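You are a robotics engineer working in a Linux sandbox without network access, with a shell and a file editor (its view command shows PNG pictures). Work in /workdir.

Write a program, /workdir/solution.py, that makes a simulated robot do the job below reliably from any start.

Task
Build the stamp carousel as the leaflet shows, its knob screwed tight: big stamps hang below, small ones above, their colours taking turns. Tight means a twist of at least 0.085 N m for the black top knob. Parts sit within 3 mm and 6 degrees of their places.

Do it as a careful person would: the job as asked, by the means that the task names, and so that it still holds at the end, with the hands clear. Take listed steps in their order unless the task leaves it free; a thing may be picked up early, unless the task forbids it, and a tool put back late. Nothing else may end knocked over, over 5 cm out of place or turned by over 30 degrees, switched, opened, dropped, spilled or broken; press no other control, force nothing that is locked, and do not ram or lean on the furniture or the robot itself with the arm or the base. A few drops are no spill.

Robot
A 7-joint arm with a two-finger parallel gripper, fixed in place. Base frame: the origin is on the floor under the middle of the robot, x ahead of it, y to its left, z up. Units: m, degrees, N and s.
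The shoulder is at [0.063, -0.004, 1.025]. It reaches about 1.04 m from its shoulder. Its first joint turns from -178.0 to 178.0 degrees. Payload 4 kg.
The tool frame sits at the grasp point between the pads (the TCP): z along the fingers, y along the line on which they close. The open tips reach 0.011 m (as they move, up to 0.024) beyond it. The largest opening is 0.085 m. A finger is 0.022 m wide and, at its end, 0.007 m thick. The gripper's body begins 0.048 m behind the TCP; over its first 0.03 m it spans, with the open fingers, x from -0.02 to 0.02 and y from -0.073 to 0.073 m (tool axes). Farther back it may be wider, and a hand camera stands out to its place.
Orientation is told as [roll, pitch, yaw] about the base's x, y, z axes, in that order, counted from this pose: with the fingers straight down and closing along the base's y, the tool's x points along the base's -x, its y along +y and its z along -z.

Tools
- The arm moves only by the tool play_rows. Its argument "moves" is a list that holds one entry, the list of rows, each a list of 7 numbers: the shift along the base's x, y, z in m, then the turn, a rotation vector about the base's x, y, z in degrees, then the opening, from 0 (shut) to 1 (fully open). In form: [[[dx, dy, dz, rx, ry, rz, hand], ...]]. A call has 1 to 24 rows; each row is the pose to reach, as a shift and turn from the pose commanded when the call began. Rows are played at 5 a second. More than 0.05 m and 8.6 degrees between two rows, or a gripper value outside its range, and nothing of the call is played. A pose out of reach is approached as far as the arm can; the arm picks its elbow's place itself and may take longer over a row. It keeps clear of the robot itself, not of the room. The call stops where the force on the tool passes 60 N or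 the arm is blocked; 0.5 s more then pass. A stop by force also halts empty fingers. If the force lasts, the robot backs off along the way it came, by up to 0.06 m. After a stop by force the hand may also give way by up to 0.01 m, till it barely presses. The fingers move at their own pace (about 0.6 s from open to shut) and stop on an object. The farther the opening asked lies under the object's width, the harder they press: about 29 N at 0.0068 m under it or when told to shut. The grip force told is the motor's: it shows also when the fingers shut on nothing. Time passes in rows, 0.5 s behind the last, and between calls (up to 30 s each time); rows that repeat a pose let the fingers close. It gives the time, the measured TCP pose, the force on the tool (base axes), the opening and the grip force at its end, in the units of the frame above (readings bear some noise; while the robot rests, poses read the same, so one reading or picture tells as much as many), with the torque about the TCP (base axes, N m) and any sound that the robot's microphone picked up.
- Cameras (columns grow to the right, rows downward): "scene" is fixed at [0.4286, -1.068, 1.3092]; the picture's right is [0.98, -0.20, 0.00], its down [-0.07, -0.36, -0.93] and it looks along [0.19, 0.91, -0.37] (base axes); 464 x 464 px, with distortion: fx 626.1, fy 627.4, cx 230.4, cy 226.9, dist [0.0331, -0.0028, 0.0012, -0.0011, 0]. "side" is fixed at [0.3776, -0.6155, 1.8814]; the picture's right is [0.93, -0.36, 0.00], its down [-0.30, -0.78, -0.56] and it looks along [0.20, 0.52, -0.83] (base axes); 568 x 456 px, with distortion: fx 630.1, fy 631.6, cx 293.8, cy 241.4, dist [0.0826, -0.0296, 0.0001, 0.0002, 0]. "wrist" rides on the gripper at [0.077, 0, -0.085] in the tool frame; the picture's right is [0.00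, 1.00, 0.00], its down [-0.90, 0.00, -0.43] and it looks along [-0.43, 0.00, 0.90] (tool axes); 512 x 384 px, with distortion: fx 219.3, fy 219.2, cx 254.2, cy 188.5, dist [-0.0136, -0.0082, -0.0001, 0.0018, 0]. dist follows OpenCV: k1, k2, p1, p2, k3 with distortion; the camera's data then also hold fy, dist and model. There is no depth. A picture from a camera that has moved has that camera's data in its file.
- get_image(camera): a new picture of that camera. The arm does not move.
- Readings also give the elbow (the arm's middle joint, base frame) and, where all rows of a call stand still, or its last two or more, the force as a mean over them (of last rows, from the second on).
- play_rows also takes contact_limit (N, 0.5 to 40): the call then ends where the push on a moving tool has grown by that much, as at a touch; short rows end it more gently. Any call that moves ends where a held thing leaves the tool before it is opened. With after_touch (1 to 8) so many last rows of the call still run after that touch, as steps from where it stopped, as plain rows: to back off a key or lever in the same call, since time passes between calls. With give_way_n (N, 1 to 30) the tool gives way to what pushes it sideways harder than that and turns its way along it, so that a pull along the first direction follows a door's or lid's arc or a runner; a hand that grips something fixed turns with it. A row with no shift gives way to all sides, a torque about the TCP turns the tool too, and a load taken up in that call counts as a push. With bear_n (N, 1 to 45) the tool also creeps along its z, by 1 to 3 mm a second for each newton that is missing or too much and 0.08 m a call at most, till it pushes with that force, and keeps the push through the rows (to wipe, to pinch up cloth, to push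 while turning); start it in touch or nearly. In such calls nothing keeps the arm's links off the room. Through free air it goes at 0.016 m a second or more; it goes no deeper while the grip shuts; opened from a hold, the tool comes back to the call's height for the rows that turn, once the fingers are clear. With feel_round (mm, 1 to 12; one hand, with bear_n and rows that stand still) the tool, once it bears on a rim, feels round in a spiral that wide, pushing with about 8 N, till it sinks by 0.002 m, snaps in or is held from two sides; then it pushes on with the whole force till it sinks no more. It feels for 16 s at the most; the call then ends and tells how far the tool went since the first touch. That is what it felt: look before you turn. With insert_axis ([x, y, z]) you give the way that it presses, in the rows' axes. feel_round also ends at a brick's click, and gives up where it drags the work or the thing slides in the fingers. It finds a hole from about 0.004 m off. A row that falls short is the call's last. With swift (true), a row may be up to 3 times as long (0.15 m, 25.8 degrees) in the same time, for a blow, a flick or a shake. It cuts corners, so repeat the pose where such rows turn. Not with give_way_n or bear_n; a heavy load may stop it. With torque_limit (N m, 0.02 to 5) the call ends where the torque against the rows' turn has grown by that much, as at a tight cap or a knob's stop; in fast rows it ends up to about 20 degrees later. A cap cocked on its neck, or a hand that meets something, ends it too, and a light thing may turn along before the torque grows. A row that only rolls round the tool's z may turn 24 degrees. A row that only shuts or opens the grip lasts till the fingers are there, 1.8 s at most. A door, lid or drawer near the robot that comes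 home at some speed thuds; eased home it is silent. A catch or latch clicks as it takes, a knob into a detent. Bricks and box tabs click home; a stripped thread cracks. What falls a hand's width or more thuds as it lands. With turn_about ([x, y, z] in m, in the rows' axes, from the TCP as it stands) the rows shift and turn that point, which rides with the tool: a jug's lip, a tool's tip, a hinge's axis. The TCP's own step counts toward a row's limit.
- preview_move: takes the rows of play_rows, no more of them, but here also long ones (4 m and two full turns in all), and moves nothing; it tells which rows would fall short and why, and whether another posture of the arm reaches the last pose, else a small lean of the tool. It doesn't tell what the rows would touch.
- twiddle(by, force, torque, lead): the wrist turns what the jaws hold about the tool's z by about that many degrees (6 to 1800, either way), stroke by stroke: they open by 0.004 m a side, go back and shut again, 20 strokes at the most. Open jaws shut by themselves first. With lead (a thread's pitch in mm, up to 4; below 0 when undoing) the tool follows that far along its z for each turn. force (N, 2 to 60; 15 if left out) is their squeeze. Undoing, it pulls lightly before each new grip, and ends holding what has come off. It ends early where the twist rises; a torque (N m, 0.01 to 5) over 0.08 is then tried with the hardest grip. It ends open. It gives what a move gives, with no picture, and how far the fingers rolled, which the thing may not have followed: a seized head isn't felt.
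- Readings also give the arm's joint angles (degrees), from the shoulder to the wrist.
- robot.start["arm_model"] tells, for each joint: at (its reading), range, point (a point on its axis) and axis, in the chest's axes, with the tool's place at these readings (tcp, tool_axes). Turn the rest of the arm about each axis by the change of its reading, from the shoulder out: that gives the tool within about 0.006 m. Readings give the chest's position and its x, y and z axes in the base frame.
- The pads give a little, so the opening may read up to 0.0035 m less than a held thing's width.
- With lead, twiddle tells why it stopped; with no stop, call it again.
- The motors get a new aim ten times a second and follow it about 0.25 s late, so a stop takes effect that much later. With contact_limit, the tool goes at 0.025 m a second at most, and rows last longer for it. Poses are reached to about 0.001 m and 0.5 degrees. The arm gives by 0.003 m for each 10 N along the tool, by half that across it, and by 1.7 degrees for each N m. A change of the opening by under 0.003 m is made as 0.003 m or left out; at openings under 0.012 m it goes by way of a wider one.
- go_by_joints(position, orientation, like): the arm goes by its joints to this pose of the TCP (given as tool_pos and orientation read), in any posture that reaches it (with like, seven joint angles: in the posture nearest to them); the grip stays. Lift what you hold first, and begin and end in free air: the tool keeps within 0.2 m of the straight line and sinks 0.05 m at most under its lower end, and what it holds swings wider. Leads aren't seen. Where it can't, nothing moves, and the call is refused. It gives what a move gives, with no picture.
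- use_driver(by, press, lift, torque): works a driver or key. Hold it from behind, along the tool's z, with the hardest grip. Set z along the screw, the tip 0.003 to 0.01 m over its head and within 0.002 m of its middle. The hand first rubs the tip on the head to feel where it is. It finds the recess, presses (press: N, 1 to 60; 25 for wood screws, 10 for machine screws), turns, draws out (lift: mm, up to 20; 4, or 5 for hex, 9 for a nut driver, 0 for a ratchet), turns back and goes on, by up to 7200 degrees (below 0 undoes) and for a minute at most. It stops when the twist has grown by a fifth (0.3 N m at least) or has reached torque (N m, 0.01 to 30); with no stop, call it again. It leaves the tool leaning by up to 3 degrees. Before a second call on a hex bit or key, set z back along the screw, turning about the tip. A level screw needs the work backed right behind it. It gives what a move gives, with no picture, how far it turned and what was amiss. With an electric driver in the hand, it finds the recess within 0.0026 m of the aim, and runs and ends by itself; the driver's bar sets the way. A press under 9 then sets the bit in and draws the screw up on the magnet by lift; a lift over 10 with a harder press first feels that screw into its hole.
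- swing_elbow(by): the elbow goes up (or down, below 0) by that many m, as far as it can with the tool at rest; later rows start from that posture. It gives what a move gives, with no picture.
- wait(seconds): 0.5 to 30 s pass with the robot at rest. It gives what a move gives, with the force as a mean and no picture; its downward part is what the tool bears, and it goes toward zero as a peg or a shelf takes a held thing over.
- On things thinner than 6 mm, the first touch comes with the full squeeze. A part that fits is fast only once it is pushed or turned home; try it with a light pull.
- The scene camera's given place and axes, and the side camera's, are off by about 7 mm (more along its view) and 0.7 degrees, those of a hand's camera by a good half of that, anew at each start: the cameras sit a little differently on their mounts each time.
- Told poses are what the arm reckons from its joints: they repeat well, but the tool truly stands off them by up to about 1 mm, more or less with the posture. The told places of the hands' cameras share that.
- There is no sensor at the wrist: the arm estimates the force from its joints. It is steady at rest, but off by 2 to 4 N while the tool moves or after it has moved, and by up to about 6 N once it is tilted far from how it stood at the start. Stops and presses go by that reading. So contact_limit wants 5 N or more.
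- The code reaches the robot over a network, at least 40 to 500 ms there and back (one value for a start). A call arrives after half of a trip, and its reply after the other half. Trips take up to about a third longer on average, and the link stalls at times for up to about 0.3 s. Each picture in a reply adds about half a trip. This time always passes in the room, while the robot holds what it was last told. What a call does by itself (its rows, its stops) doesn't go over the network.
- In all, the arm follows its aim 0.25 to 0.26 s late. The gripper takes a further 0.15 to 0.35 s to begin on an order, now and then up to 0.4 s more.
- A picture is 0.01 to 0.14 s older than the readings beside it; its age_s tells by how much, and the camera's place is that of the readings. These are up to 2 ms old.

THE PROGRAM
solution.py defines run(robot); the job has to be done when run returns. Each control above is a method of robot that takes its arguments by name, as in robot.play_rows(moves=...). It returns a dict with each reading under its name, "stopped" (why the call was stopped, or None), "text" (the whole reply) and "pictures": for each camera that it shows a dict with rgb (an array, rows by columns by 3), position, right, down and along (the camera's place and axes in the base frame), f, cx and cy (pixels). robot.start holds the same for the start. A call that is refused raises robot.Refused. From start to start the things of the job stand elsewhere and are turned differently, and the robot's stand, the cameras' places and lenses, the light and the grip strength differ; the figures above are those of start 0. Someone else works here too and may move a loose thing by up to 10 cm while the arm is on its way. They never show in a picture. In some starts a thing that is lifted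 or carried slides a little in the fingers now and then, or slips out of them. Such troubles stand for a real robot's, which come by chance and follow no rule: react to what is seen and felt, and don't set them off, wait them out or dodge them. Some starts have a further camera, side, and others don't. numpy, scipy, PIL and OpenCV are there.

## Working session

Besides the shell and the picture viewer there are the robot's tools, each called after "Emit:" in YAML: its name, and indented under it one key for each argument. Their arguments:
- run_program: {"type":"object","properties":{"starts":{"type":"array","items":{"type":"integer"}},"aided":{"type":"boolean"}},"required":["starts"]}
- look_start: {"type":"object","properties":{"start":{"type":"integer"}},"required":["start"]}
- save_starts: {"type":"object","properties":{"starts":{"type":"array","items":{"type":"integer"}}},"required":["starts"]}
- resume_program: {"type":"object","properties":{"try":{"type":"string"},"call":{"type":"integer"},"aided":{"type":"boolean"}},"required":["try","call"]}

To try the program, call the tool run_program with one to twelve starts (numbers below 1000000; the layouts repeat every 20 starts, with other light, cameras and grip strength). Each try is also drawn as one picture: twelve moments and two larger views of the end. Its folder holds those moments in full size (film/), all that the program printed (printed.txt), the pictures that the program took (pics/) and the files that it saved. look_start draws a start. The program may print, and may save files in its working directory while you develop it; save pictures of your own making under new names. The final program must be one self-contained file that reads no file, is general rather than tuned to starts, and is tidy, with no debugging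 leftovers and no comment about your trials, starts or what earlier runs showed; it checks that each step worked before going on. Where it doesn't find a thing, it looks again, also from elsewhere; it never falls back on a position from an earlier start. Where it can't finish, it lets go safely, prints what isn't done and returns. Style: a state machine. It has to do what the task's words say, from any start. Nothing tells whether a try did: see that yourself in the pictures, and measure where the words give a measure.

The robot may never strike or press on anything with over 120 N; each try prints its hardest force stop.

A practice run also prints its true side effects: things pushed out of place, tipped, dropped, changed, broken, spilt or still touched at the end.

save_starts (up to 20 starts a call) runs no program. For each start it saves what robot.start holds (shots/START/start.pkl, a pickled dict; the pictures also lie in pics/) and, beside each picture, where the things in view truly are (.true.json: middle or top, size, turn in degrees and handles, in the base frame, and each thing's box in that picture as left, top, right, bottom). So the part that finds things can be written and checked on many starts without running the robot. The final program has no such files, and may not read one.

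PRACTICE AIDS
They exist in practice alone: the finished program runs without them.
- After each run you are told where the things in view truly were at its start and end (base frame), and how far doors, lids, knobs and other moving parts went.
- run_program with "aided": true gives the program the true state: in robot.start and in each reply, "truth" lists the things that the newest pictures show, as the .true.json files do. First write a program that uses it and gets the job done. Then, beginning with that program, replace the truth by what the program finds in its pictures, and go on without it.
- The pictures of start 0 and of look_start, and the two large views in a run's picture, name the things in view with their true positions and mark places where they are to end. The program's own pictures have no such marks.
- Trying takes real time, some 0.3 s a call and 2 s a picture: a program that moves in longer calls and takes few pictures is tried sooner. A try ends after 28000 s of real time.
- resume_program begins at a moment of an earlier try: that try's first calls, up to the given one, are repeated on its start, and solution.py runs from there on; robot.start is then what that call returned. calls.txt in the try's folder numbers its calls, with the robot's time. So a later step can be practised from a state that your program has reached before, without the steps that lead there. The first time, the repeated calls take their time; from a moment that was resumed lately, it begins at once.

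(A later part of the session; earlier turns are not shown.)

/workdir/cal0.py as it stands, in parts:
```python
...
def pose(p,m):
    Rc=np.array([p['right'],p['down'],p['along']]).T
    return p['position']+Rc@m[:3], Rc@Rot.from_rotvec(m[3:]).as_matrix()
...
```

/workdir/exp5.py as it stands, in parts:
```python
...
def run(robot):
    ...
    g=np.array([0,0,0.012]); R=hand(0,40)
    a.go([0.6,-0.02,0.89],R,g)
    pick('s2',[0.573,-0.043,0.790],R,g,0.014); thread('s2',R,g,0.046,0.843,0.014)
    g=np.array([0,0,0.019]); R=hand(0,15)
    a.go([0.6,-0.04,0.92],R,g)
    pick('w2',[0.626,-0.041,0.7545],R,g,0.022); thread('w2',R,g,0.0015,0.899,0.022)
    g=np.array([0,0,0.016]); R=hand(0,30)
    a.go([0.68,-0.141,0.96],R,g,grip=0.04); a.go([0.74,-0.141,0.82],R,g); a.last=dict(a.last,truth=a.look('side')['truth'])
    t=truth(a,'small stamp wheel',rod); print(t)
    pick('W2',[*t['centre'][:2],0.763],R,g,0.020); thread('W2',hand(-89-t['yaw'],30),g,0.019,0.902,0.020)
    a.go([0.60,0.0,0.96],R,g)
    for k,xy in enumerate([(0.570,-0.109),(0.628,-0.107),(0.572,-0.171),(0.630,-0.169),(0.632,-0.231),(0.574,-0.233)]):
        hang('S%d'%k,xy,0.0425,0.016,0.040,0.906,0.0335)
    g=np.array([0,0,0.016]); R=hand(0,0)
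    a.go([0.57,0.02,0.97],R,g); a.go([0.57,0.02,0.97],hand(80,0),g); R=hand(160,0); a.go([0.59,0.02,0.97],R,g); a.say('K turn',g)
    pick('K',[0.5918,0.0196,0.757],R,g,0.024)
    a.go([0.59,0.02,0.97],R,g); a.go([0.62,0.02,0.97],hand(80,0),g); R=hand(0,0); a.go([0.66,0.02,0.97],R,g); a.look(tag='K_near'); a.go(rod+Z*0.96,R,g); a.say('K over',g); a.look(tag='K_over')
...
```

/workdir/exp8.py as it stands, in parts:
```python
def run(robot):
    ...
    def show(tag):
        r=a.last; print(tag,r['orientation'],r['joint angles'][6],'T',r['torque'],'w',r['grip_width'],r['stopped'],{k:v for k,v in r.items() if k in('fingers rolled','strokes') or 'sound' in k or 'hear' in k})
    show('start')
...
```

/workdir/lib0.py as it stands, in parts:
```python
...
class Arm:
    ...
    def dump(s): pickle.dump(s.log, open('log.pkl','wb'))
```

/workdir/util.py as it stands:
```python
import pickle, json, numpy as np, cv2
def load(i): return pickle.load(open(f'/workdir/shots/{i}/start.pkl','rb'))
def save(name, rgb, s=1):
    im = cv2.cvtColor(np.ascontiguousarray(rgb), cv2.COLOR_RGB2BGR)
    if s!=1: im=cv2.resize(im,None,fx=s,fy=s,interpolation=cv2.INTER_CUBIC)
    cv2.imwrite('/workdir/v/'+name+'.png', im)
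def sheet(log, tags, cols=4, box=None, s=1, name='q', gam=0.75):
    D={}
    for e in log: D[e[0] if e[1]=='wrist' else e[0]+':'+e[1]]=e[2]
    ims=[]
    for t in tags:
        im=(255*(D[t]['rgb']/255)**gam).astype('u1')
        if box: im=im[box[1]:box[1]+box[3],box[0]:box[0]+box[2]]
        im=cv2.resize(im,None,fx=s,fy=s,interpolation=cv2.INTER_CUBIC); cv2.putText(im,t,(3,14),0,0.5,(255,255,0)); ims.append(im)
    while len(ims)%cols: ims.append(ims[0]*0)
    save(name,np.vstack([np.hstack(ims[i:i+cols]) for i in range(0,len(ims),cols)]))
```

View /workdir/v/q.png

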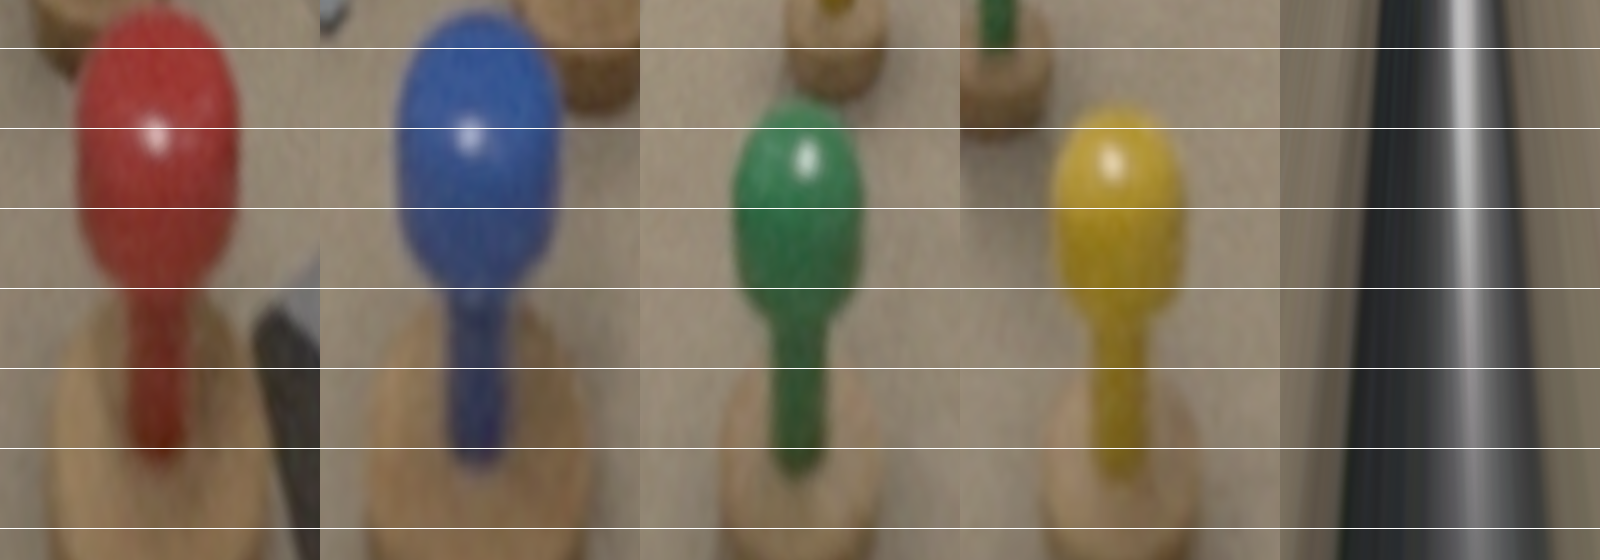

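```bash
mkdir -p /workdir/src && cd /workdir/src && cat > p1_models.py <<'EOF'
"""Builds the stamp carousel: sleeves, washers and wheels go over the rod, the stamps are
hung in the wheels' forks, and the knob is screwed tight.

Everything is found with the wrist camera, by fitting outlines of the parts to its pictures.
Lengths are in metres and angles in degrees, in the robot's base frame.
"""
from dataclasses import dataclass
from enum import Enum, auto
from functools import lru_cache

import cv2
import numpy as np
from scipy.spatial.transform import Rotation

MM = 0.001
X, Y, UP = np.eye(3)


# ------------------------------------------------------------------------------ frames

def turn(axis, degrees):
    return Rotation.from_rotvec(np.asarray(axis, float) * degrees, degrees=True).as_matrix()


def frame(position, rotation=np.eye(3)):
    result = np.eye(4)
    result[:3, :3], result[:3, 3] = rotation, position
    return result


def carry(pose, points):
    """Takes points from the frame `pose` into the frame around it."""
    return np.asarray(points) @ pose[:3, :3].T + pose[:3, 3]


def twisted(pose, twist, pivot):
    """`pose` after a shift (twist[:3]) and a turn about `pivot` (twist[3:], radians)."""
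    rotation = Rotation.from_rotvec(twist[3:]).as_matrix()
    return frame(pivot + twist[:3] - rotation @ pivot, rotation) @ pose


def level(degrees):
    """The level unit vector with that bearing."""
    return np.array([np.cos(np.radians(degrees)), np.sin(np.radians(degrees)), 0.0])


def bearing(vector):
    return float(np.degrees(np.arctan2(vector[1], vector[0])))


def wrap(degrees, period=360.0):
    return (degrees + period / 2) % period - period / 2


def apart(a, b):
    """Distance of two points as seen from above."""
    return float(np.hypot(a[0] - b[0], a[1] - b[1]))


# ------------------------------------------------------------------------------- parts

def lathe(*profile):
    """Surface points of a convex round solid, from (height, radius) pairs in mm."""
    ring = np.array([level(a) for a in np.arange(0, 360, 7.5)])
    return np.concatenate([ring * r + UP * z for z, r in profile]) * MM


def fork_rim(flat, slot_end, tip, slot, root_width, tip_width, top):
    """Points and tangents round the top face of a wheel with six forks (sizes in mm)."""
    half = [((slot_end, slot - 1), (slot_end, 0)), ((tip - 2, slot), (slot_end + 2, slot)),
            ((tip, tip_width - 1.5), (tip, slot + 1.5)),
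            ((flat + 3, root_width), (tip - 2, tip_width))]
    sides = [((b[0], -b[1]), (a[0], -a[1])) for a, b in half] + half
    points, tangents = [], []
    for a, b in np.array(sides, float):
        for share in np.linspace(0, 1, max(2, int(np.linalg.norm(b - a) / 2.5))):
            points.append([*(a + share * (b - a)), top])
            tangents.append([*(a - b) / np.linalg.norm(b - a), 0])
    forks = [turn(UP, a).T for a in range(0, 360, 60)]
    return (np.concatenate([np.array(points) @ fork for fork in forks]) * MM,
            np.concatenate([np.array(tangents) @ fork for fork in forks]))


@dataclass(frozen=True, eq=False)
class Kind:
    """A kind of part. Its frame has z along its axis and the origin in its underside."""
    name: str
    family: str
    colour: str             # what it is spotted by
    solids: tuple           # (colour, surface points) of the convex pieces that show well
    mark: float             # height of the spot that it is spotted by
    radius: float
    height: float
    grip_height: float = 0.0
    grip_width: float = 0.0
    rim: tuple = ()         # wheels: outline of the plate
    seat: float = 0.0       # wheels: radius at which the stamps hang
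    sink: float = 0.0       # stamps: height that is level with the plate's top when hung


def big_stamp(colour):
    head = lathe((38, 5), (41, 8.5), (45, 10), (51, 10), (55, 8), (57.5, 4))
    neck = lathe((11, 4), (38, 4))
    return Kind(f"big {colour} stamp", "stamp", colour, ((colour, head), (colour, neck)),
                48 * MM, 13.5 * MM, 58 * MM, 50 * MM, 20.5 * MM, sink=42 * MM)


def small_stamp(colour):
    head = lathe((31, 4), (33.5, 6.8), (36.5, 8), (42, 8), (45.5, 6.4), (47.5, 3.2))
    neck = lathe((9, 3.2), (31, 3.2))
    return Kind(f"small {colour} stamp", "stamp", colour, ((colour, head), (colour, neck)),
                39.5 * MM, 9.5 * MM, 48 * MM, 42.5 * MM, 16.6 * MM, sink=34 * MM)


BORE = 4.3      # radius of the holes, in mm
FOOT = Kind("foot", "foot", "black", (("black", lathe((0, 61), (4, 61))),),
            4 * MM, 61 * MM, 16 * MM)
SLEEVE = Kind("sleeve", "sleeve", "black", (("black", lathe((56, BORE))),),
              56 * MM, 6.8 * MM, 56 * MM, 46 * MM, 13.3 * MM)
WASHER = Kind("washer", "washer", "white", (("white", lathe((3, 11))),),
              3 * MM, 11 * MM, 3 * MM, 1.5 * MM, 21.4 * MM)
KNOB = Kind("knob", "knob", "black",
            (("black", lathe((0, 12), (8, 13), (14, 12), (18, 9), (21, 3))),),
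            10 * MM, 13 * MM, 21 * MM, 13 * MM, 25.8 * MM)
BIG_WHEEL = Kind("big wheel", "wheel", "grey", (("black", lathe((24, BORE))),),
                 4 * MM, 75 * MM, 24 * MM, 18 * MM, 19.1 * MM,
                 rim=fork_rim(50.5, 50.5, 74, 5.5, 14, 12.5, 4), seat=58 * MM)
SMALL_WHEEL = Kind("small wheel", "wheel", "grey", (("black", lathe((24, BORE))),),
                   4 * MM, 57.5 * MM, 24 * MM, 18 * MM, 19.1 * MM,
                   rim=fork_rim(37, 35, 56, 4.6, 13.5, 12.5, 4), seat=40 * MM)
RED, BLUE = big_stamp("red"), big_stamp("blue")
GREEN, YELLOW = small_stamp("green"), small_stamp("yellow")

PLATE = 4 * MM          # thickness of the wheels' plates
PEG = 9 * MM            # the washers wait on pegs of this height
ROD_TOP = 193 * MM      # above the board
ROD_RADIUS = 4 * MM


@dataclass(eq=False)
class Part:
    kind: Kind
    pose: np.ndarray
    support: float = 1.0    # share of its outline that the pictures confirmed

    @property
    def position(self):
        return self.pose[:3, 3]

    @property
    def axis(self):
        return self.pose[:3, 2]

    @property
    def yaw(self):
        return bearing(self.pose[:3, 0])

    def point(self, height):
        return self.position + self.axis * height


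# -------------------------------------------------------------------------------- hand

FINGERS_DOWN = np.diag([-1.0, 1.0, -1.0])
FULL_OPENING = 85 * MM
CAMERA_PLACE = np.array([77.0, 0.0, -85.0]) * MM


def hand_rotation(heading, tilt):
    """The fingers lean by `tilt` toward `heading`, with the camera on that side."""
    return turn(UP, heading) @ turn(Y, -tilt) @ turn(UP, 180) @ FINGERS_DOWN


def prism(x_range, outline):
    """Corners of a convex piece of the hand: an outline in (y, z) drawn along x, in mm."""
    return np.array([[(x, y, z) for y, z in outline] for x in x_range], float) * MM


def block(x_range, half_width, z_range):
    (low, high), w = z_range, half_width
    return prism(x_range, [(-w, low), (w, low), (w, high), (-w, high)])


@lru_cache(maxsize=None)
def hand_pieces(opening_mm):
    """The hand as convex pieces in the tool frame; the first six are the fingers."""
    pad = opening_mm / 2
    swing = np.arcsin((pad - 5.5) / 57.5)
    joint = -77.5 + 57.5 * np.cos(swing)
    tip = joint + 44.5
    knee_y, knee_z = 30.6 + 31.7 * np.sin(swing + 1.0), -83.5 + 31.7 * np.cos(swing + 1.0)
    finger = [
        prism((-11, 11), [(pad, tip), (pad + 7.5, tip), (pad + 10, tip - 38), (pad, tip - 38)]),
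        prism((-14, 14), [(pad + 2, tip - 36), (pad + 14, tip - 36), (pad + 31, joint - 3),
                          (knee_y + 7, knee_z), (knee_y, knee_z - 8), (25, -92)]),
        prism((-19.5, 19.5), [(pad + 1.5, joint + 4), (pad + 13, joint + 4), (20, -80), (7, -80)])]
    return finger + [piece * (1, -1, 1) for piece in finger] + [
        block((-20, 20), 38, (-85, -60)),           # palm
        block((-38, 38), 40, (-140, -88)),          # body
        block((-46, 46), 46, (-330, -140)),         # wrist
        block((-57, -32), 22, (-120, -83)),         # box behind the palm
        block((38, 98), 20, (-118, -82)),           # camera and its stalk
        block((37, 80), 46, (-162, -140))]          # housing above the camera
EOF
cat > p2_vision.py <<'EOF'


# ---------------------------------------------------------------------------- pictures

# Colours are taken relative to the board's. Each mix of them is about 0 on the board and 1 on
# a thing of that colour.
COLOUR_MIXES = {
    "red": (1.5, -1.5, 0.0), "blue": (-0.5, -0.5, 1.0), "green": (-1.5, 2.2, -0.7),
    "yellow": (0.6, 0.6, -1.2), "grey": (-0.7, 0.0, 2.0), "white": (0.0, 0.0, 1.0),
    "black": (-0.6, -0.5, -0.3)}


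def board_colour(rgb, tint=None):
    """The board's colour in a picture; `tint` is its colour in an earlier one."""
    pixels = rgb[::4, ::4].reshape(-1, 3).astype(np.float32) + 1
    brightness = pixels.mean(axis=1)
    if tint is None:
        pixels = pixels[brightness > 0.6 * np.percentile(brightness, 80)]
        warmth = pixels[:, 0] / pixels[:, 2]
        return np.median(pixels[warmth > np.median(warmth)], axis=0)
    ratio = pixels / tint
    gain = ratio.mean(axis=1)
    alike = (np.ptp(ratio, axis=1) < 0.12 * gain) & (gain > 0.5)
    return tint * (np.percentile(gain[alike], 60) if alike.sum() > 200 else 1.0)


class View:
    """A picture of the wrist camera, with the pose it was taken from."""

    def __init__(self, picture, opening, tint, mount, drift):
        self.focus = np.array([picture["f"], picture.get("fy", picture["f"])])
        self.centre = np.array([picture["cx"], picture["cy"]])
        self.distortion = np.array(picture.get("dist", np.zeros(5)), float)
        axes = np.array([picture["right"], picture["down"], picture["along"]]).T
        self.told = frame(picture["position"], Rotation.from_matrix(axes).as_matrix())
        self.tint = board_colour(picture["rgb"], tint)
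        self.rgb = cv2.GaussianBlur(picture["rgb"].astype(np.float32), (0, 0), 0.6) / self.tint
        self.opening = opening
        self.mixes = {}
        self.correct(mount, drift)
        self.hidden = self.finger_mask()

    def correct(self, mount, drift):
        """Applies the calibration: how the camera sits off its told place."""
        told = frame(-drift) @ self.told
        self.pose = told @ mount
        self.inverse = np.linalg.inv(self.pose)
        self.tool = told @ np.linalg.inv(CAMERA_IN_TOOL)

    def finger_mask(self):
        mask = np.zeros(self.rgb.shape[:2], np.uint8)
        for piece in hand_pieces(round(self.opening / MM))[:7]:
            corners = carry(self.tool, piece.reshape(-1, 3))
            inside = (corners[:, None] + np.linspace(0, 1, 5)[:, None, None, None]
                      * (corners[None] - corners[:, None])).reshape(-1, 3)
            pixels = self.project(inside)
            pixels = pixels[np.abs(pixels - self.centre).max(axis=1) < 500]
            if len(pixels) > 2:
                cv2.fillConvexPoly(mask, cv2.convexHull(pixels.round().astype(np.int32)), 1)
        return cv2.dilate(mask, np.ones((5, 5), np.uint8))

    def project(self, points):
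        """Pixels of points; those far outside the field of view land far off the picture."""
        local = carry(self.inverse, points)
        flat = local[..., :2] / np.maximum(local[..., 2:], 1e-3)
        x, y = flat[..., 0], flat[..., 1]
        r2 = np.minimum(x * x + y * y, 3.0)
        k1, k2, p1, p2, k3 = self.distortion
        radial = 1 + r2 * (k1 + r2 * (k2 + r2 * k3))
        near_x, near_y = np.clip(x, -2, 2), np.clip(y, -2, 2)
        bent = np.stack([x * radial + 2 * p1 * near_x * near_y + p2 * (r2 + 2 * near_x ** 2),
                         y * radial + 2 * p2 * near_x * near_y + p1 * (r2 + 2 * near_y ** 2)], -1)
        return bent * self.focus + self.centre

    def at_height(self, pixel, z):
        """The point of height z that a pixel shows, or None."""
        matrix = np.array([[self.focus[0], 0, self.centre[0]],
                           [0, self.focus[1], self.centre[1]], [0, 0, 1]])
        flat = cv2.undistortPoints(np.array([[pixel]], float), matrix, self.distortion)[0, 0]
        ray, origin = self.pose[:3, :3] @ (*flat, 1), self.pose[:3, 3]
        if ray[2] > -0.3 or origin[2] < z:
            return None
        return origin + ray * (z - origin[2]) / ray[2]

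    def scale(self, point):
        """Pixels to the metre at a point."""
        return self.focus[0] / max(carry(self.inverse, point)[2], 0.02)

    def shows(self, pixels):
        rows, columns = self.hidden.shape
        u, v = np.clip(pixels, -1, (columns, rows)).round().astype(int).T
        inside = (u > 2) & (u < columns - 3) & (v > 2) & (v < rows - 3)
        return inside & (self.hidden[v % rows, u % columns] == 0)

    def sample(self, colour, pixels):
        if colour not in self.mixes:
            self.mixes[colour] = self.rgb @ np.float32(COLOUR_MIXES[colour])
        return cv2.remap(self.mixes[colour], pixels.astype(np.float32), None, cv2.INTER_LINEAR,
                         borderMode=cv2.BORDER_REPLICATE)

    def mask(self, colour):
        red, green, blue = cv2.split(self.rgb + 0.03)
        light = (red + green + blue) / 3
        found = {
            "red": lambda: (red > 1.55 * green) & (red > 0.4),
            "blue": lambda: (blue > 2.0 * red) & (blue > 0.5),
            "green": lambda: (green > 1.5 * red) & (green > blue) & (green > 0.3),
            "yellow": lambda: (green > 1.75 * blue) & (red < 1.4 * green) & (green > 0.4),
            "grey": lambda: (blue > 1.25 * red) & (blue < 1.9 * red) & (light > 0.6),
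            "white": lambda: (blue > 1.12 * red) & (light > 1.25),
            "black": lambda: light < 0.45}[colour]()
        return (found & (self.hidden == 0)).astype(np.uint8)


CAMERA_IN_TOOL = frame(CAMERA_PLACE, turn(Y, -25.5) @ turn(UP, 90))


# ---------------------------------------------------------------------- fitting outlines

def silhouette(view, points):
    """Evenly spaced points of a convex solid's silhouette, and its corners in the picture."""
    pixels = view.project(points)
    corners = cv2.convexHull(pixels.astype(np.float32), returnPoints=False)[:, 0]
    loop = np.append(corners, corners[0])
    run = np.append(0, np.cumsum(np.linalg.norm(np.diff(pixels[loop], axis=0), axis=1)))
    stops = np.linspace(0, run[-1], int(np.clip(run[-1] / 2, 12, 120)), endpoint=False)
    outline = np.stack([np.interp(stops, run, axis) for axis in points[loop].T], axis=1)
    return outline, pixels[corners].astype(np.float32)


def outlines(view, part):
    """The visible outline of a part, piece by piece: (colour, points, pixels, normals)."""
    pieces = []
    solids = [(colour, *silhouette(view, carry(part.pose, points)))
              for colour, points in part.kind.solids]
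    for colour, points, own in solids:
        pixels = view.project(points)
        free = np.array([all(cv2.pointPolygonTest(hull, tuple(pixel), True) < -1.5
                             for other, _, hull in solids if hull is not own and other == colour)
                         for pixel in pixels])
        along = np.roll(pixels, -1, axis=0) - np.roll(pixels, 1, axis=0)
        pieces.append((colour, points[free], pixels[free], along[free]))
    if part.kind.rim:
        points, tangents = part.kind.rim
        pixels = view.project(carry(part.pose, points))
        along = view.project(carry(part.pose, points + tangents * MM)) - pixels
        pieces.append((part.kind.colour, carry(part.pose, points), pixels, along))
    result = []
    for colour, points, pixels, along in pieces:
        normals = along[:, ::-1] * (1, -1) / (np.linalg.norm(along, axis=1)[:, None] + 1e-9)
        seen = view.shows(pixels)
        if seen.any():
            result.append((colour, points[seen], pixels[seen], normals[seen]))
    return result


@dataclass
class Edges:
    """Edges found across an outline."""
    points: np.ndarray      # the outline's points that have one
    gains: np.ndarray       # pixels that each moves across the outline per metre of shift
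    offsets: np.ndarray     # pixels from each to its edge
    sought: int             # points of the outline that were in view

    def rows(self, pivot):
        """How the offsets answer a twist about `pivot`."""
        return np.hstack([self.gains, np.cross(self.points - pivot, self.gains)])


def find_edges(view, part, reach):
    steps = np.arange(-reach - 1.5, reach + 1.6, 0.5)
    found, sought = [(np.zeros((0, 3)), np.zeros((0, 3)), np.zeros(0))], 0
    for colour, points, pixels, normals in outlines(view, part):
        profile = view.sample(colour, pixels[:, None] + steps[:, None] * normals[:, None])
        fall, places = profile[:, :-4] - profile[:, 4:], steps[2:-2]
        peak = (fall[:, 1:-1] >= fall[:, :-2]) & (fall[:, 1:-1] > fall[:, 2:])
        merit = peak * np.minimum(fall[:, 1:-1], 0.6) * np.exp(-0.5 * (places[1:-1] / reach) ** 2)
        row, best = np.arange(len(points)), merit.argmax(axis=1) + 1
        before, top, after = (fall[row, best + k] for k in (-1, 0, 1))
        offsets = places[best] + 0.25 * (before - after) / np.minimum(before - 2 * top + after, -1e-6)
        good = (merit.max(axis=1) > 0) & (top > 0.15) & view.shows(pixels + offsets[:, None] * normals)
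        gains = np.stack([((view.project(points + 1e-4 * axis) - pixels) * normals).sum(axis=1)
                          for axis in (X, Y, UP)], axis=1) / 1e-4
        found.append((points[good], gains[good], offsets[good]))
        sought += len(points)
    return Edges(*(np.concatenate(column) for column in zip(*found)), sought)


def solve(rows, offsets, so_far, tolerance):
    """A robust least-squares step for unknowns whose likely size is 1."""
    step = np.zeros(rows.shape[1])
    for _ in range(5):
        weights = 2 / (1 + ((offsets - rows @ step) / tolerance) ** 2)
        step = np.linalg.solve(rows.T @ (rows * weights[:, None]) + np.eye(len(step)),
                               rows.T @ (weights * offsets) - so_far)
    return step


def shifts(size, *directions):
    return [np.append(size * direction, np.zeros(3)) for direction in directions]


def turns(degrees, *axes):
    return [np.append(np.zeros(3), np.radians(degrees) * axis) for axis in axes]


def fit(part, views, freedom, reach=6):
    """Moves a part, by the twists in `freedom`, till its outline lies on the pictures' edges."""
    freedom = np.array(freedom).T
    moved, so_far = Part(part.kind, part.pose), np.zeros(freedom.shape[1])
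    for pixels in (reach, reach, max(reach / 2, 2), 2, 2):
        pivot = moved.point(part.kind.grip_height)
        edges = [find_edges(view, moved, pixels) for view in views]
        rows = np.concatenate([e.rows(pivot) for e in edges]) @ freedom
        offsets = np.concatenate([e.offsets for e in edges])
        step = solve(rows, offsets, so_far, pixels / 3)
        so_far += step
        moved.pose = twisted(moved.pose, freedom @ step, pivot)
    confirmed = np.sum(np.abs(offsets - rows @ step) < 1.0)
    moved.support = confirmed / max(sum(e.sought for e in edges), 12)
    return moved


def contrast(view, part):
    """How well a part's outline matches the picture just where it is."""
    falls = [np.clip(view.sample(colour, (pixels - 1.5 * normals)[None])
                     - view.sample(colour, (pixels + 1.5 * normals)[None]), -0.4, 0.4)[0]
             for colour, _, pixels, normals in outlines(view, part)]
    return float(np.concatenate(falls).mean()) if falls else 0.0
EOF
cd /workdir; cat > dev.py <<'EOF'
import pickle, glob, numpy as np, cv2, time
from util import save
np.set_printoptions(precision=2,suppress=True,linewidth=200)
exec(''.join(open(f).read() for f in sorted(glob.glob('/workdir/src/p*.py'))))
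def oldlog(run):
    return {t:(p,r,tr) for t,c,p,r,tr in pickle.load(open(f'/workdir/runs/{run}/log.pkl','rb')) if c=='wrist'}
def mk(e,tint=None,mount=np.eye(4),drift=np.zeros(3)): return View(e[0],e[1]['grip_width'],tint,mount,drift)
def draw(view,parts,s=2,box=None,edges=False,mask=False,label=''):
    im=(np.clip(view.rgb*np.array([.58,.52,.44]),0,1)**0.8*255).astype('u1')
    if box is not None and len(box)==1:
        c=view.project(parts[0].point(parts[0].kind.mark)); h=box[0]; box=(int(np.clip(c[0]-h,0,512-2*h)),int(np.clip(c[1]-h,0,384-2*h)),2*h,2*h)
    x0,y0,w,h=box or (0,0,512,384)
    im=cv2.resize(im[y0:y0+h,x0:x0+w],None,fx=s,fy=s,interpolation=cv2.INTER_CUBIC)
    T=lambda u:tuple(np.clip((u-(x0,y0)+.5)*s-.5,-1e4,1e4).round().astype(int).tolist())
    if mask:
        for c in cv2.findContours(view.hidden,cv2.RETR_LIST,cv2.CHAIN_APPROX_NONE)[0]:
            for u in c[:,0]: cv2.circle(im,T(u),0,(0,255,255))
    for p in parts:
        for col,P,U,N in outlines(view,p):
            for u in U: cv2.circle(im,T(u),0 if s<3 else 1,(255,0,255) if col!='red' else (0,255,255),-1)
    if label: cv2.putText(im,label,(3,14),0,0.45,(255,255,0))
    return im
def grid(ims,cols,name='q'):
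    ims=list(ims)
    while len(ims)%cols: ims.append(ims[0]*0)
    save(name,np.vstack([np.hstack(ims[i:i+cols]) for i in range(0,len(ims),cols)]))
KN={'carousel foot':FOOT,'steel sleeve':SLEEVE,'white washer':WASHER,'big stamp wheel':BIG_WHEEL,'small stamp wheel':SMALL_WHEEL,'big red stamp':RED,'big blue stamp':BLUE,'small green stamp':GREEN,'small yellow stamp':YELLOW}
def true_parts(tr):
    return [Part(KN[t['name']],frame([*t['centre'][:2],.744+(PEG if 'washer' in t['name'] else 0)],turn(UP,t['yaw']))) for t in tr if t['name'] in KN]
m=np.load('/workdir/m0.npy'); M0=frame(m[:3],Rotation.from_rotvec(m[3:]).as_matrix())
EOF
cat > t.py <<'EOF'
from dev import *
L=oldlog('011_start0'); P=true_parts(L['home'][2])+[Part(KNOB,frame([.5918,.0196,.744]))]
v0=mk(L['home']); print(v0.tool, L['home'][1]['tool_pos'],hand_rotation(0,25))
V={t:mk(e,v0.tint,M0) for t,e in L.items()}
t0=time.time()
F=[fit(p,[V[t] for t in 'abcdefgh'],shifts(.01,X,Y)+(turns(5,UP) if p.kind.rim else [])) for p in P]
print(time.time()-t0)
for p,f in zip(P,F): print(p.kind.name,((f.position-p.position)*1000),round(f.yaw-p.yaw,1),round(f.support,2))
grid([draw(V[t],F,1.5,mask=True) for t in ('b','c','w50','w20')],2)
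EOF
python t.py
```

```text
[[ 0.91  0.    0.42  0.55]
 [-0.   -1.    0.    0.02]
 [ 0.42 -0.   -0.91  1.05]
 [ 0.    0.    0.    1.  ]] [0.5497, 0.02, 1.0503] [[ 0.91 -0.    0.42]
 [-0.   -1.    0.  ]
 [ 0.42 -0.   -0.91]]
0.5833418369293213
foot [-0.47  0.14  0.  ] 0.0 0.46
sleeve [0.23 0.2  0.  ] 0.0 0.91
washer [0.29 0.84 0.  ] 0.0 1.0
big wheel [ 0.06 -8.22  0.  ] 0.4 0.21
big red stamp [-0.39  0.49  0.  ] 0.0 0.7
big blue stamp [-0.63  0.29  0.  ] 0.0 0.54
big red stamp [-0.02  0.7   0.  ] 0.0 0.74
big blue stamp [-0.47  0.17  0.  ] 0.0 0.58
big red stamp [-0.26  1.25  0.  ] 0.0 0.44
big blue stamp [0.13 1.67 0.  ] 0.0 0.77
sleeve [0.42 0.29 0.  ] 0.0 1.0
washer [0.62 0.03 0.  ] 0.0 1.0
small wheel [-8.24  5.01 -0.  ] 0.4 0.26
small green stamp [ 0.32 -0.26  0.  ] 0.0 0.98
small yellow stamp [0.12 0.3  0.  ] 0.0 0.9
small green stamp [ 0.01 -0.52  0.  ] 0.0 0.94
knob [-0.19  0.35  0.  ] 0.0 0.7
```

View /workdir/v/q.png

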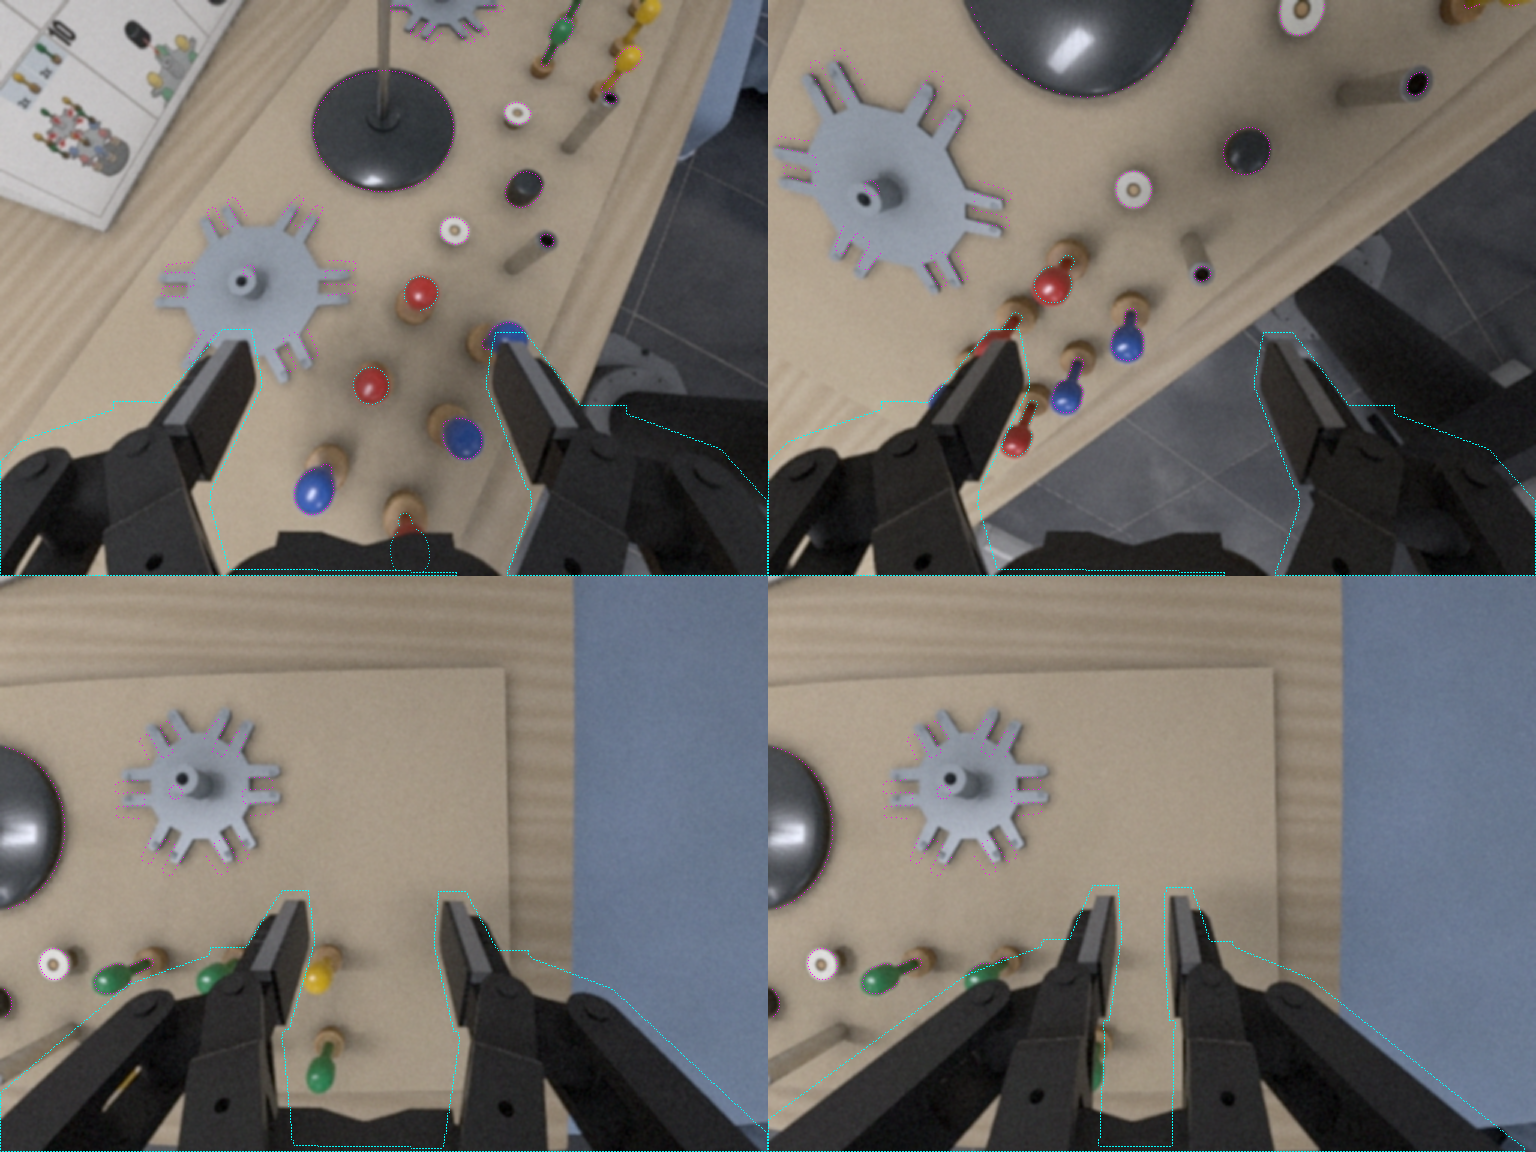

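```bash
cd /workdir/src && sed -i 's|tangents.append(\[\*(a - b) / np.linalg.norm(b - a), 0\])|tangents.append([*(b - a) / np.linalg.norm(b - a), 0])|; s|block((-20, 20), 38, (-85, -60)),           # palm|block((-22, 22), 38, (-85, -53)),           # palm|' p1_models.py && cat > p3_search.py <<'EOF'


# ------------------------------------------------------------- finding parts, calibrating

ON_TABLE = shifts(10 * MM, X, Y)
SPINNING = turns(10, UP)


def table_freedom(kind):
    return ON_TABLE + (SPINNING if kind.rim else [])


def best_yaw(part, view):
    """A wheel turned to the angle at which its forks match the picture."""
    trials = [Part(part.kind, part.pose @ frame(np.zeros(3), turn(UP, angle)))
              for angle in range(-30, 30, 3)]
    return max(trials, key=lambda trial: contrast(view, trial))


def spots(view, kind, z):
    """Points of height z at which the picture has a blob of a part's colour and size."""
    if kind.rim:
        inner = kind.seat * 0.85
    else:
        inner = np.abs(kind.solids[0][1][:, 0]).max()
    mask = view.mask(kind.colour)
    if kind.family != "sleeve":
        count, labels, stats, _ = cv2.connectedComponentsWithStats(1 - mask, connectivity=4)
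        widest = 1.2 * inner * view.focus[0] / max(view.pose[2, 3] - z, 0.05)
        mask |= (stats[:, cv2.CC_STAT_AREA] < widest ** 2)[labels]
    depth = cv2.GaussianBlur(cv2.distanceTransform(mask, cv2.DIST_L2, 5), (0, 0), 1.0)
    peaks = (depth >= cv2.dilate(depth, np.ones((7, 7), np.uint8))) & (depth > 0.7)
    points = []
    for v, u in sorted(np.argwhere(peaks), key=lambda pixel: -depth[tuple(pixel)]):
        point = view.at_height((u, v), z)
        if point is None or any(apart(point, other) < inner for other in points):
            continue
        if 0.5 < (depth[v, u] + 0.7) / (inner * view.scale(point)) < 1.5:
            points.append(point)
    return points


def standing_guesses(view, kind, floor):
    """Parts of a kind that seem to stand upright at the height `floor`."""
    for point in spots(view, kind, floor + kind.mark):
        part = Part(kind, frame(point - UP * kind.mark))
        yield best_yaw(part, view) if kind.rim else part


def search(views, kind, floors, least=0.55):
    """The upright parts of a kind that the pictures agree on, the surest first."""
    found = []
    for view in views:
        for floor in floors:
            for guess in standing_guesses(view, kind, floor):
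                if any(np.linalg.norm(guess.position - part.position) < 5 * MM for part in found):
                    continue
                part = fit(guess, [view], table_freedom(kind))
                if part.support > least:
                    found.append(fit(part, views, table_freedom(kind), 4))
    distinct = []
    for part in sorted(found, key=lambda part: -part.support):
        if part.support > least and all(apart(part.position, other.position) > 1.5 * kind.radius
                                        for other in distinct):
            distinct.append(part)
    return distinct


def calibrate(views, parts, board):
    """Finds how the camera sits on the hand and how high the board lies, from pictures of the
    same parts taken from several sides. Returns the mount, the drift and the board's height."""
    drift = np.mean([(view.told @ np.linalg.inv(CAMERA_IN_TOOL))[:3, 3] - view.told_tool
                     for view in views], axis=0)
    mount = np.eye(4)
    mount_size = np.repeat([5 * MM, np.radians(0.6)], 3)
    wobble_size = np.repeat([0.3 * MM, np.radians(0.03)], 3)
    part_size = np.array([10 * MM, 10 * MM, 0.2 * MM, 0, 0, 0.1])
    first_part, first_view = 7, 7 + 6 * len(parts)
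    so_far = np.zeros(first_view + 6 * len(views))
    for reach in (8, 8, 5, 3, 2, 2):
        rows, offsets = [], []
        for i, view in enumerate(views):
            view.correct(mount, drift)
            axes, origin = view.pose[:3, :3], view.pose[:3, 3]
            for k, part in enumerate(parts):
                edges = find_edges(view, part, reach)
                camera = -edges.rows(origin) @ np.kron(np.eye(2), axes)
                row = np.zeros((len(camera), len(so_far)))
                row[:, :6] = camera * mount_size
                row[:, 6] = edges.gains[:, 2] * 10 * MM
                row[:, first_part + 6 * k:][:, :6] = edges.rows(part.position) * part_size
                row[:, first_view + 6 * i:][:, :6] = camera * wobble_size
                rows.append(row)
                offsets.append(edges.offsets)
        step = solve(np.concatenate(rows), np.concatenate(offsets), so_far, reach / 3)
        so_far[:first_view] += step[:first_view]
        mount = mount @ twisted(np.eye(4), step[:6] * mount_size, np.zeros(3))
        board += step[6] * 10 * MM
        for k, part in enumerate(parts):
            twist = step[first_part + 6 * k:][:6] * part_size + np.append(UP * step[6] * 10 * MM, [0] * 3)
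            part.pose = twisted(part.pose, twist, part.position)
    for view in views:
        view.correct(mount, drift)
    return mount, drift, board
EOF
cd /workdir; python - <<'EOF'
import re
s=open('src/p2_vision.py').read()
s=s.replace('def __init__(self, picture, opening, tint, mount, drift):','def __init__(self, picture, reading, tint, mount, drift):')
s=s.replace('        self.opening = opening\n','        self.opening = reading["grip_width"]\n        self.told_tool = np.array(reading["tool_pos"])\n')
open('src/p2_vision.py','w').write(s)
s=open('dev.py').read().replace("e[1]['grip_width']","e[1]"); open('dev.py','w').write(s)
EOF
cat > t.py <<'EOF'
from dev import *
out={}
for s in (0,2,6,7,10,11,12,14):
    L=oldlog(f'011_start{s}'); T=true_parts(L['home'][2]); v0=mk(L['home']); V={t:mk(e,v0.tint) for t,e in L.items()}
    t0=time.time(); P=[]
    for k in (FOOT,BIG_WHEEL,SMALL_WHEEL,WASHER,SLEEVE,KNOB,RED,BLUE,GREEN,YELLOW):
        P+=search([v0],k,[.744+(PEG if k is WASHER else 0)])
    t1=time.time()
    print(s,' '.join('%s:%.2f'%(p.kind.name.replace(' stamp','').replace(' ',''),p.support) for p in P))
    C=[p for p in P if p.kind in (FOOT,BIG_WHEEL,SMALL_WHEEL,WASHER)]
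    mount,drift,board=calibrate([v0]+[V[t] for t in 'abcdef'],C,.744)
    print('   mount',mount[:3,3]*1000,Rotation.from_matrix(mount[:3,:3]).as_rotvec()*1000,'drift',drift*1000,'board',round(board*1000,2),'t',round(t1-t0,1),round(time.time()-t1,1))
    print('   err',*[(p.position-min(T,key=lambda t:apart(t.position,p.position)).position)[:2]*1000 for p in C])
    out[s]=(mount,drift,board,v0.tint)
pickle.dump(out,open('cal.pkl','wb'))
EOF
python t.py
```

```text
0 bigwheel:0.97 smallwheel:0.85 washer:1.00 washer:1.00 washer:0.56 sleeve:1.00 sleeve:0.83 bigred:1.00 bigred:1.00 bigred:0.89 bigblue:1.00 bigblue:1.00 bigblue:0.89 smallgreen:1.00 smallgreen:1.00 smallgreen:0.85 smallyellow:0.95 smallyellow:0.94 smallyellow:0.92
   mount [2.64 0.98 3.16] [-3.65  0.51 -6.15] drift [ 0.16 -0.35  0.04] board 744.12 t 0.6 0.2
   err [0.45 1.78] [ 0.61 -0.41] [0.   1.34] [0.24 0.11] [-197.29  -35.95]
2 bigwheel:0.97 smallwheel:0.85 washer:1.00 washer:1.00 sleeve:0.92 sleeve:0.75 bigred:0.85 bigred:0.85 bigred:0.74 bigblue:0.79 bigblue:0.78 smallgreen:1.00 smallgreen:1.00 smallgreen:0.92 smallyellow:1.00 smallyellow:1.00 smallyellow:0.94
   mount [6.86 1.68 2.99] [ 0.34 -1.12  1.53] drift [-0.55 -0.77 -0.01] board 743.94 t 0.5 0.2
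   err [-0.11  1.19] [ 1.09 -1.08] [-0.89  0.1 ] [-0.1  -0.27]
6 foot:0.56 bigwheel:0.95 smallwheel:0.84 washer:1.00 washer:1.00 washer:0.58 sleeve:1.00 sleeve:1.00 sleeve:0.92 sleeve:0.92 sleeve:0.83 sleeve:0.75 sleeve:0.67 sleeve:0.58 bigred:1.00 bigred:1.00 bigred:0.94 bigblue:0.83 bigblue:0.64 bigblue:0.58 smallgreen:1.00 smallgreen:1.00 smallgreen:0.93 smallyellow:1.00 smallyellow:0.95 smallyellow:0.93
   mount [ 0.57 -3.91  2.71] [ 4.58 -6.8  -8.84] drift [-0.57 -0.69  0.07] board 742.46 t 0.7 0.2
   err [-285.23 -283.18] [-1.68  1.89] [1.87 0.45] [-0.85  1.14] [-0.12  0.69] [-151.52   18.99]
7 bigwheel:0.94 smallwheel:0.76 washer:1.00 washer:1.00 sleeve:1.00 sleeve:1.00 sleeve:1.00 sleeve:0.92 sleeve:0.83 sleeve:0.83 sleeve:0.83 sleeve:0.75 sleeve:0.67 sleeve:0.58 bigred:1.00 bigred:1.00 bigred:0.89 bigblue:0.83 bigblue:0.62 bigblue:0.60 smallgreen:1.00 smallgreen:1.00 smallgreen:0.86 smallyellow:1.00 smallyellow:1.00 smallyellow:0.93
   mount [-0.71 -1.48 -7.04] [ -2.83  -0.72 -11.92] drift [ 0.73  0.43 -0.2 ] board 743.7 t 0.5 0.2
   err [-0.27  1.58] [ 0.2 -1.1] [-0.17  1.21] [-1.16 -0.32]
10 foot:0.98 bigwheel:0.86 smallwheel:0.70 washer:1.00 washer:1.00 washer:0.58 sleeve:0.75 sleeve:0.67 sleeve:0.67 knob:0.68 bigred:1.00 bigred:0.89 bigred:0.88 bigblue:0.89 bigblue:0.67 bigblue:0.64 smallgreen:0.94 smallgreen:0.86 smallgreen:0.83 smallyellow:0.93 smallyellow:0.88 smallyellow:0.74
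   mount [ 1.2  -3.45 -6.13] [-1.32 -3.03 -1.03] drift [ 0.37 -0.99 -0.5 ] board 746.1 t 0.5 0.2
   err [-0.1   0.18] [ 0.07 -0.3 ] [0.09 2.13] [ 0.56 -0.41] [1.13 1.04] [-161.43   24.68]
11 bigwheel:0.96 smallwheel:0.84 washer:1.00 washer:1.00 washer:0.57 sleeve:1.00 sleeve:1.00 sleeve:0.92 sleeve:0.92 sleeve:0.92 sleeve:0.92 sleeve:0.92 sleeve:0.92 sleeve:0.83 sleeve:0.83 sleeve:0.83 sleeve:0.75 sleeve:0.75 sleeve:0.75 sleeve:0.75 sleeve:0.75 sleeve:0.67 sleeve:0.67 sleeve:0.67 sleeve:0.67 sleeve:0.58 sleeve:0.58 knob:0.64 bigred:1.00 bigred:1.00 bigred:1.00 bigblue:0.83 bigblue:0.81 bigblue:0.65 smallgreen:1.00 smallgreen:0.94 smallgreen:0.92 smallyellow:1.00 smallyellow:0.94 smallyellow:0.93
   mount [-0.71  1.15 -2.39] [-0.22  9.82 -3.95] drift [ 0.59 -0.56 -0.13] board 743.82 t 0.6 0.2
   err [0.54 0.47] [ 0.7  -1.15] [-0.02 -0.12] [-0.05 -0.54] [-194.98    1.44]
12 bigwheel:0.96 smallwheel:0.80 washer:1.00 washer:1.00 sleeve:0.58 sleeve:0.58 bigred:0.95 bigred:0.88 bigred:0.87 bigblue:0.94 bigblue:0.83 bigblue:0.81 smallgreen:1.00 smallgreen:1.00 smallgreen:0.92 smallyellow:1.00 smallyellow:1.00 smallyellow:0.76
   mount [-2.66  2.49  3.12] [ 1.09  7.68 -6.64] drift [ 0.54 -0.56 -0.14] board 743.68 t 0.5 0.2
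   err [0.01 0.22] [-0.26 -1.1 ] [-0.57 -0.13] [-0.56 -0.53]
14 bigwheel:0.95 smallwheel:0.88 washer:1.00 washer:1.00 washer:0.75 washer:0.67 sleeve:1.00 sleeve:1.00 sleeve:1.00 sleeve:0.92 sleeve:0.92 sleeve:0.83 sleeve:0.83 sleeve:0.83 sleeve:0.83 sleeve:0.75 sleeve:0.75 sleeve:0.75 sleeve:0.58 bigred:1.00 bigred:1.00 bigred:0.96 bigblue:0.76 bigblue:0.74 bigblue:0.71 smallgreen:1.00 smallgreen:1.00 smallgreen:0.92 smallyellow:1.00 smallyellow:1.00 smallyellow:0.93
   mount [ 1.71 -0.31  6.42] [ 0.77  1.7  -6.27] drift [ 0.26 -0.94  0.07] board 743.64 t 0.8 0.2
   err [-0.4   0.17] [ 0.05 -2.24] [-0.56 -0.73] [-0.9  -1.29] [204.29  12.35] [172.43  96.03]
```

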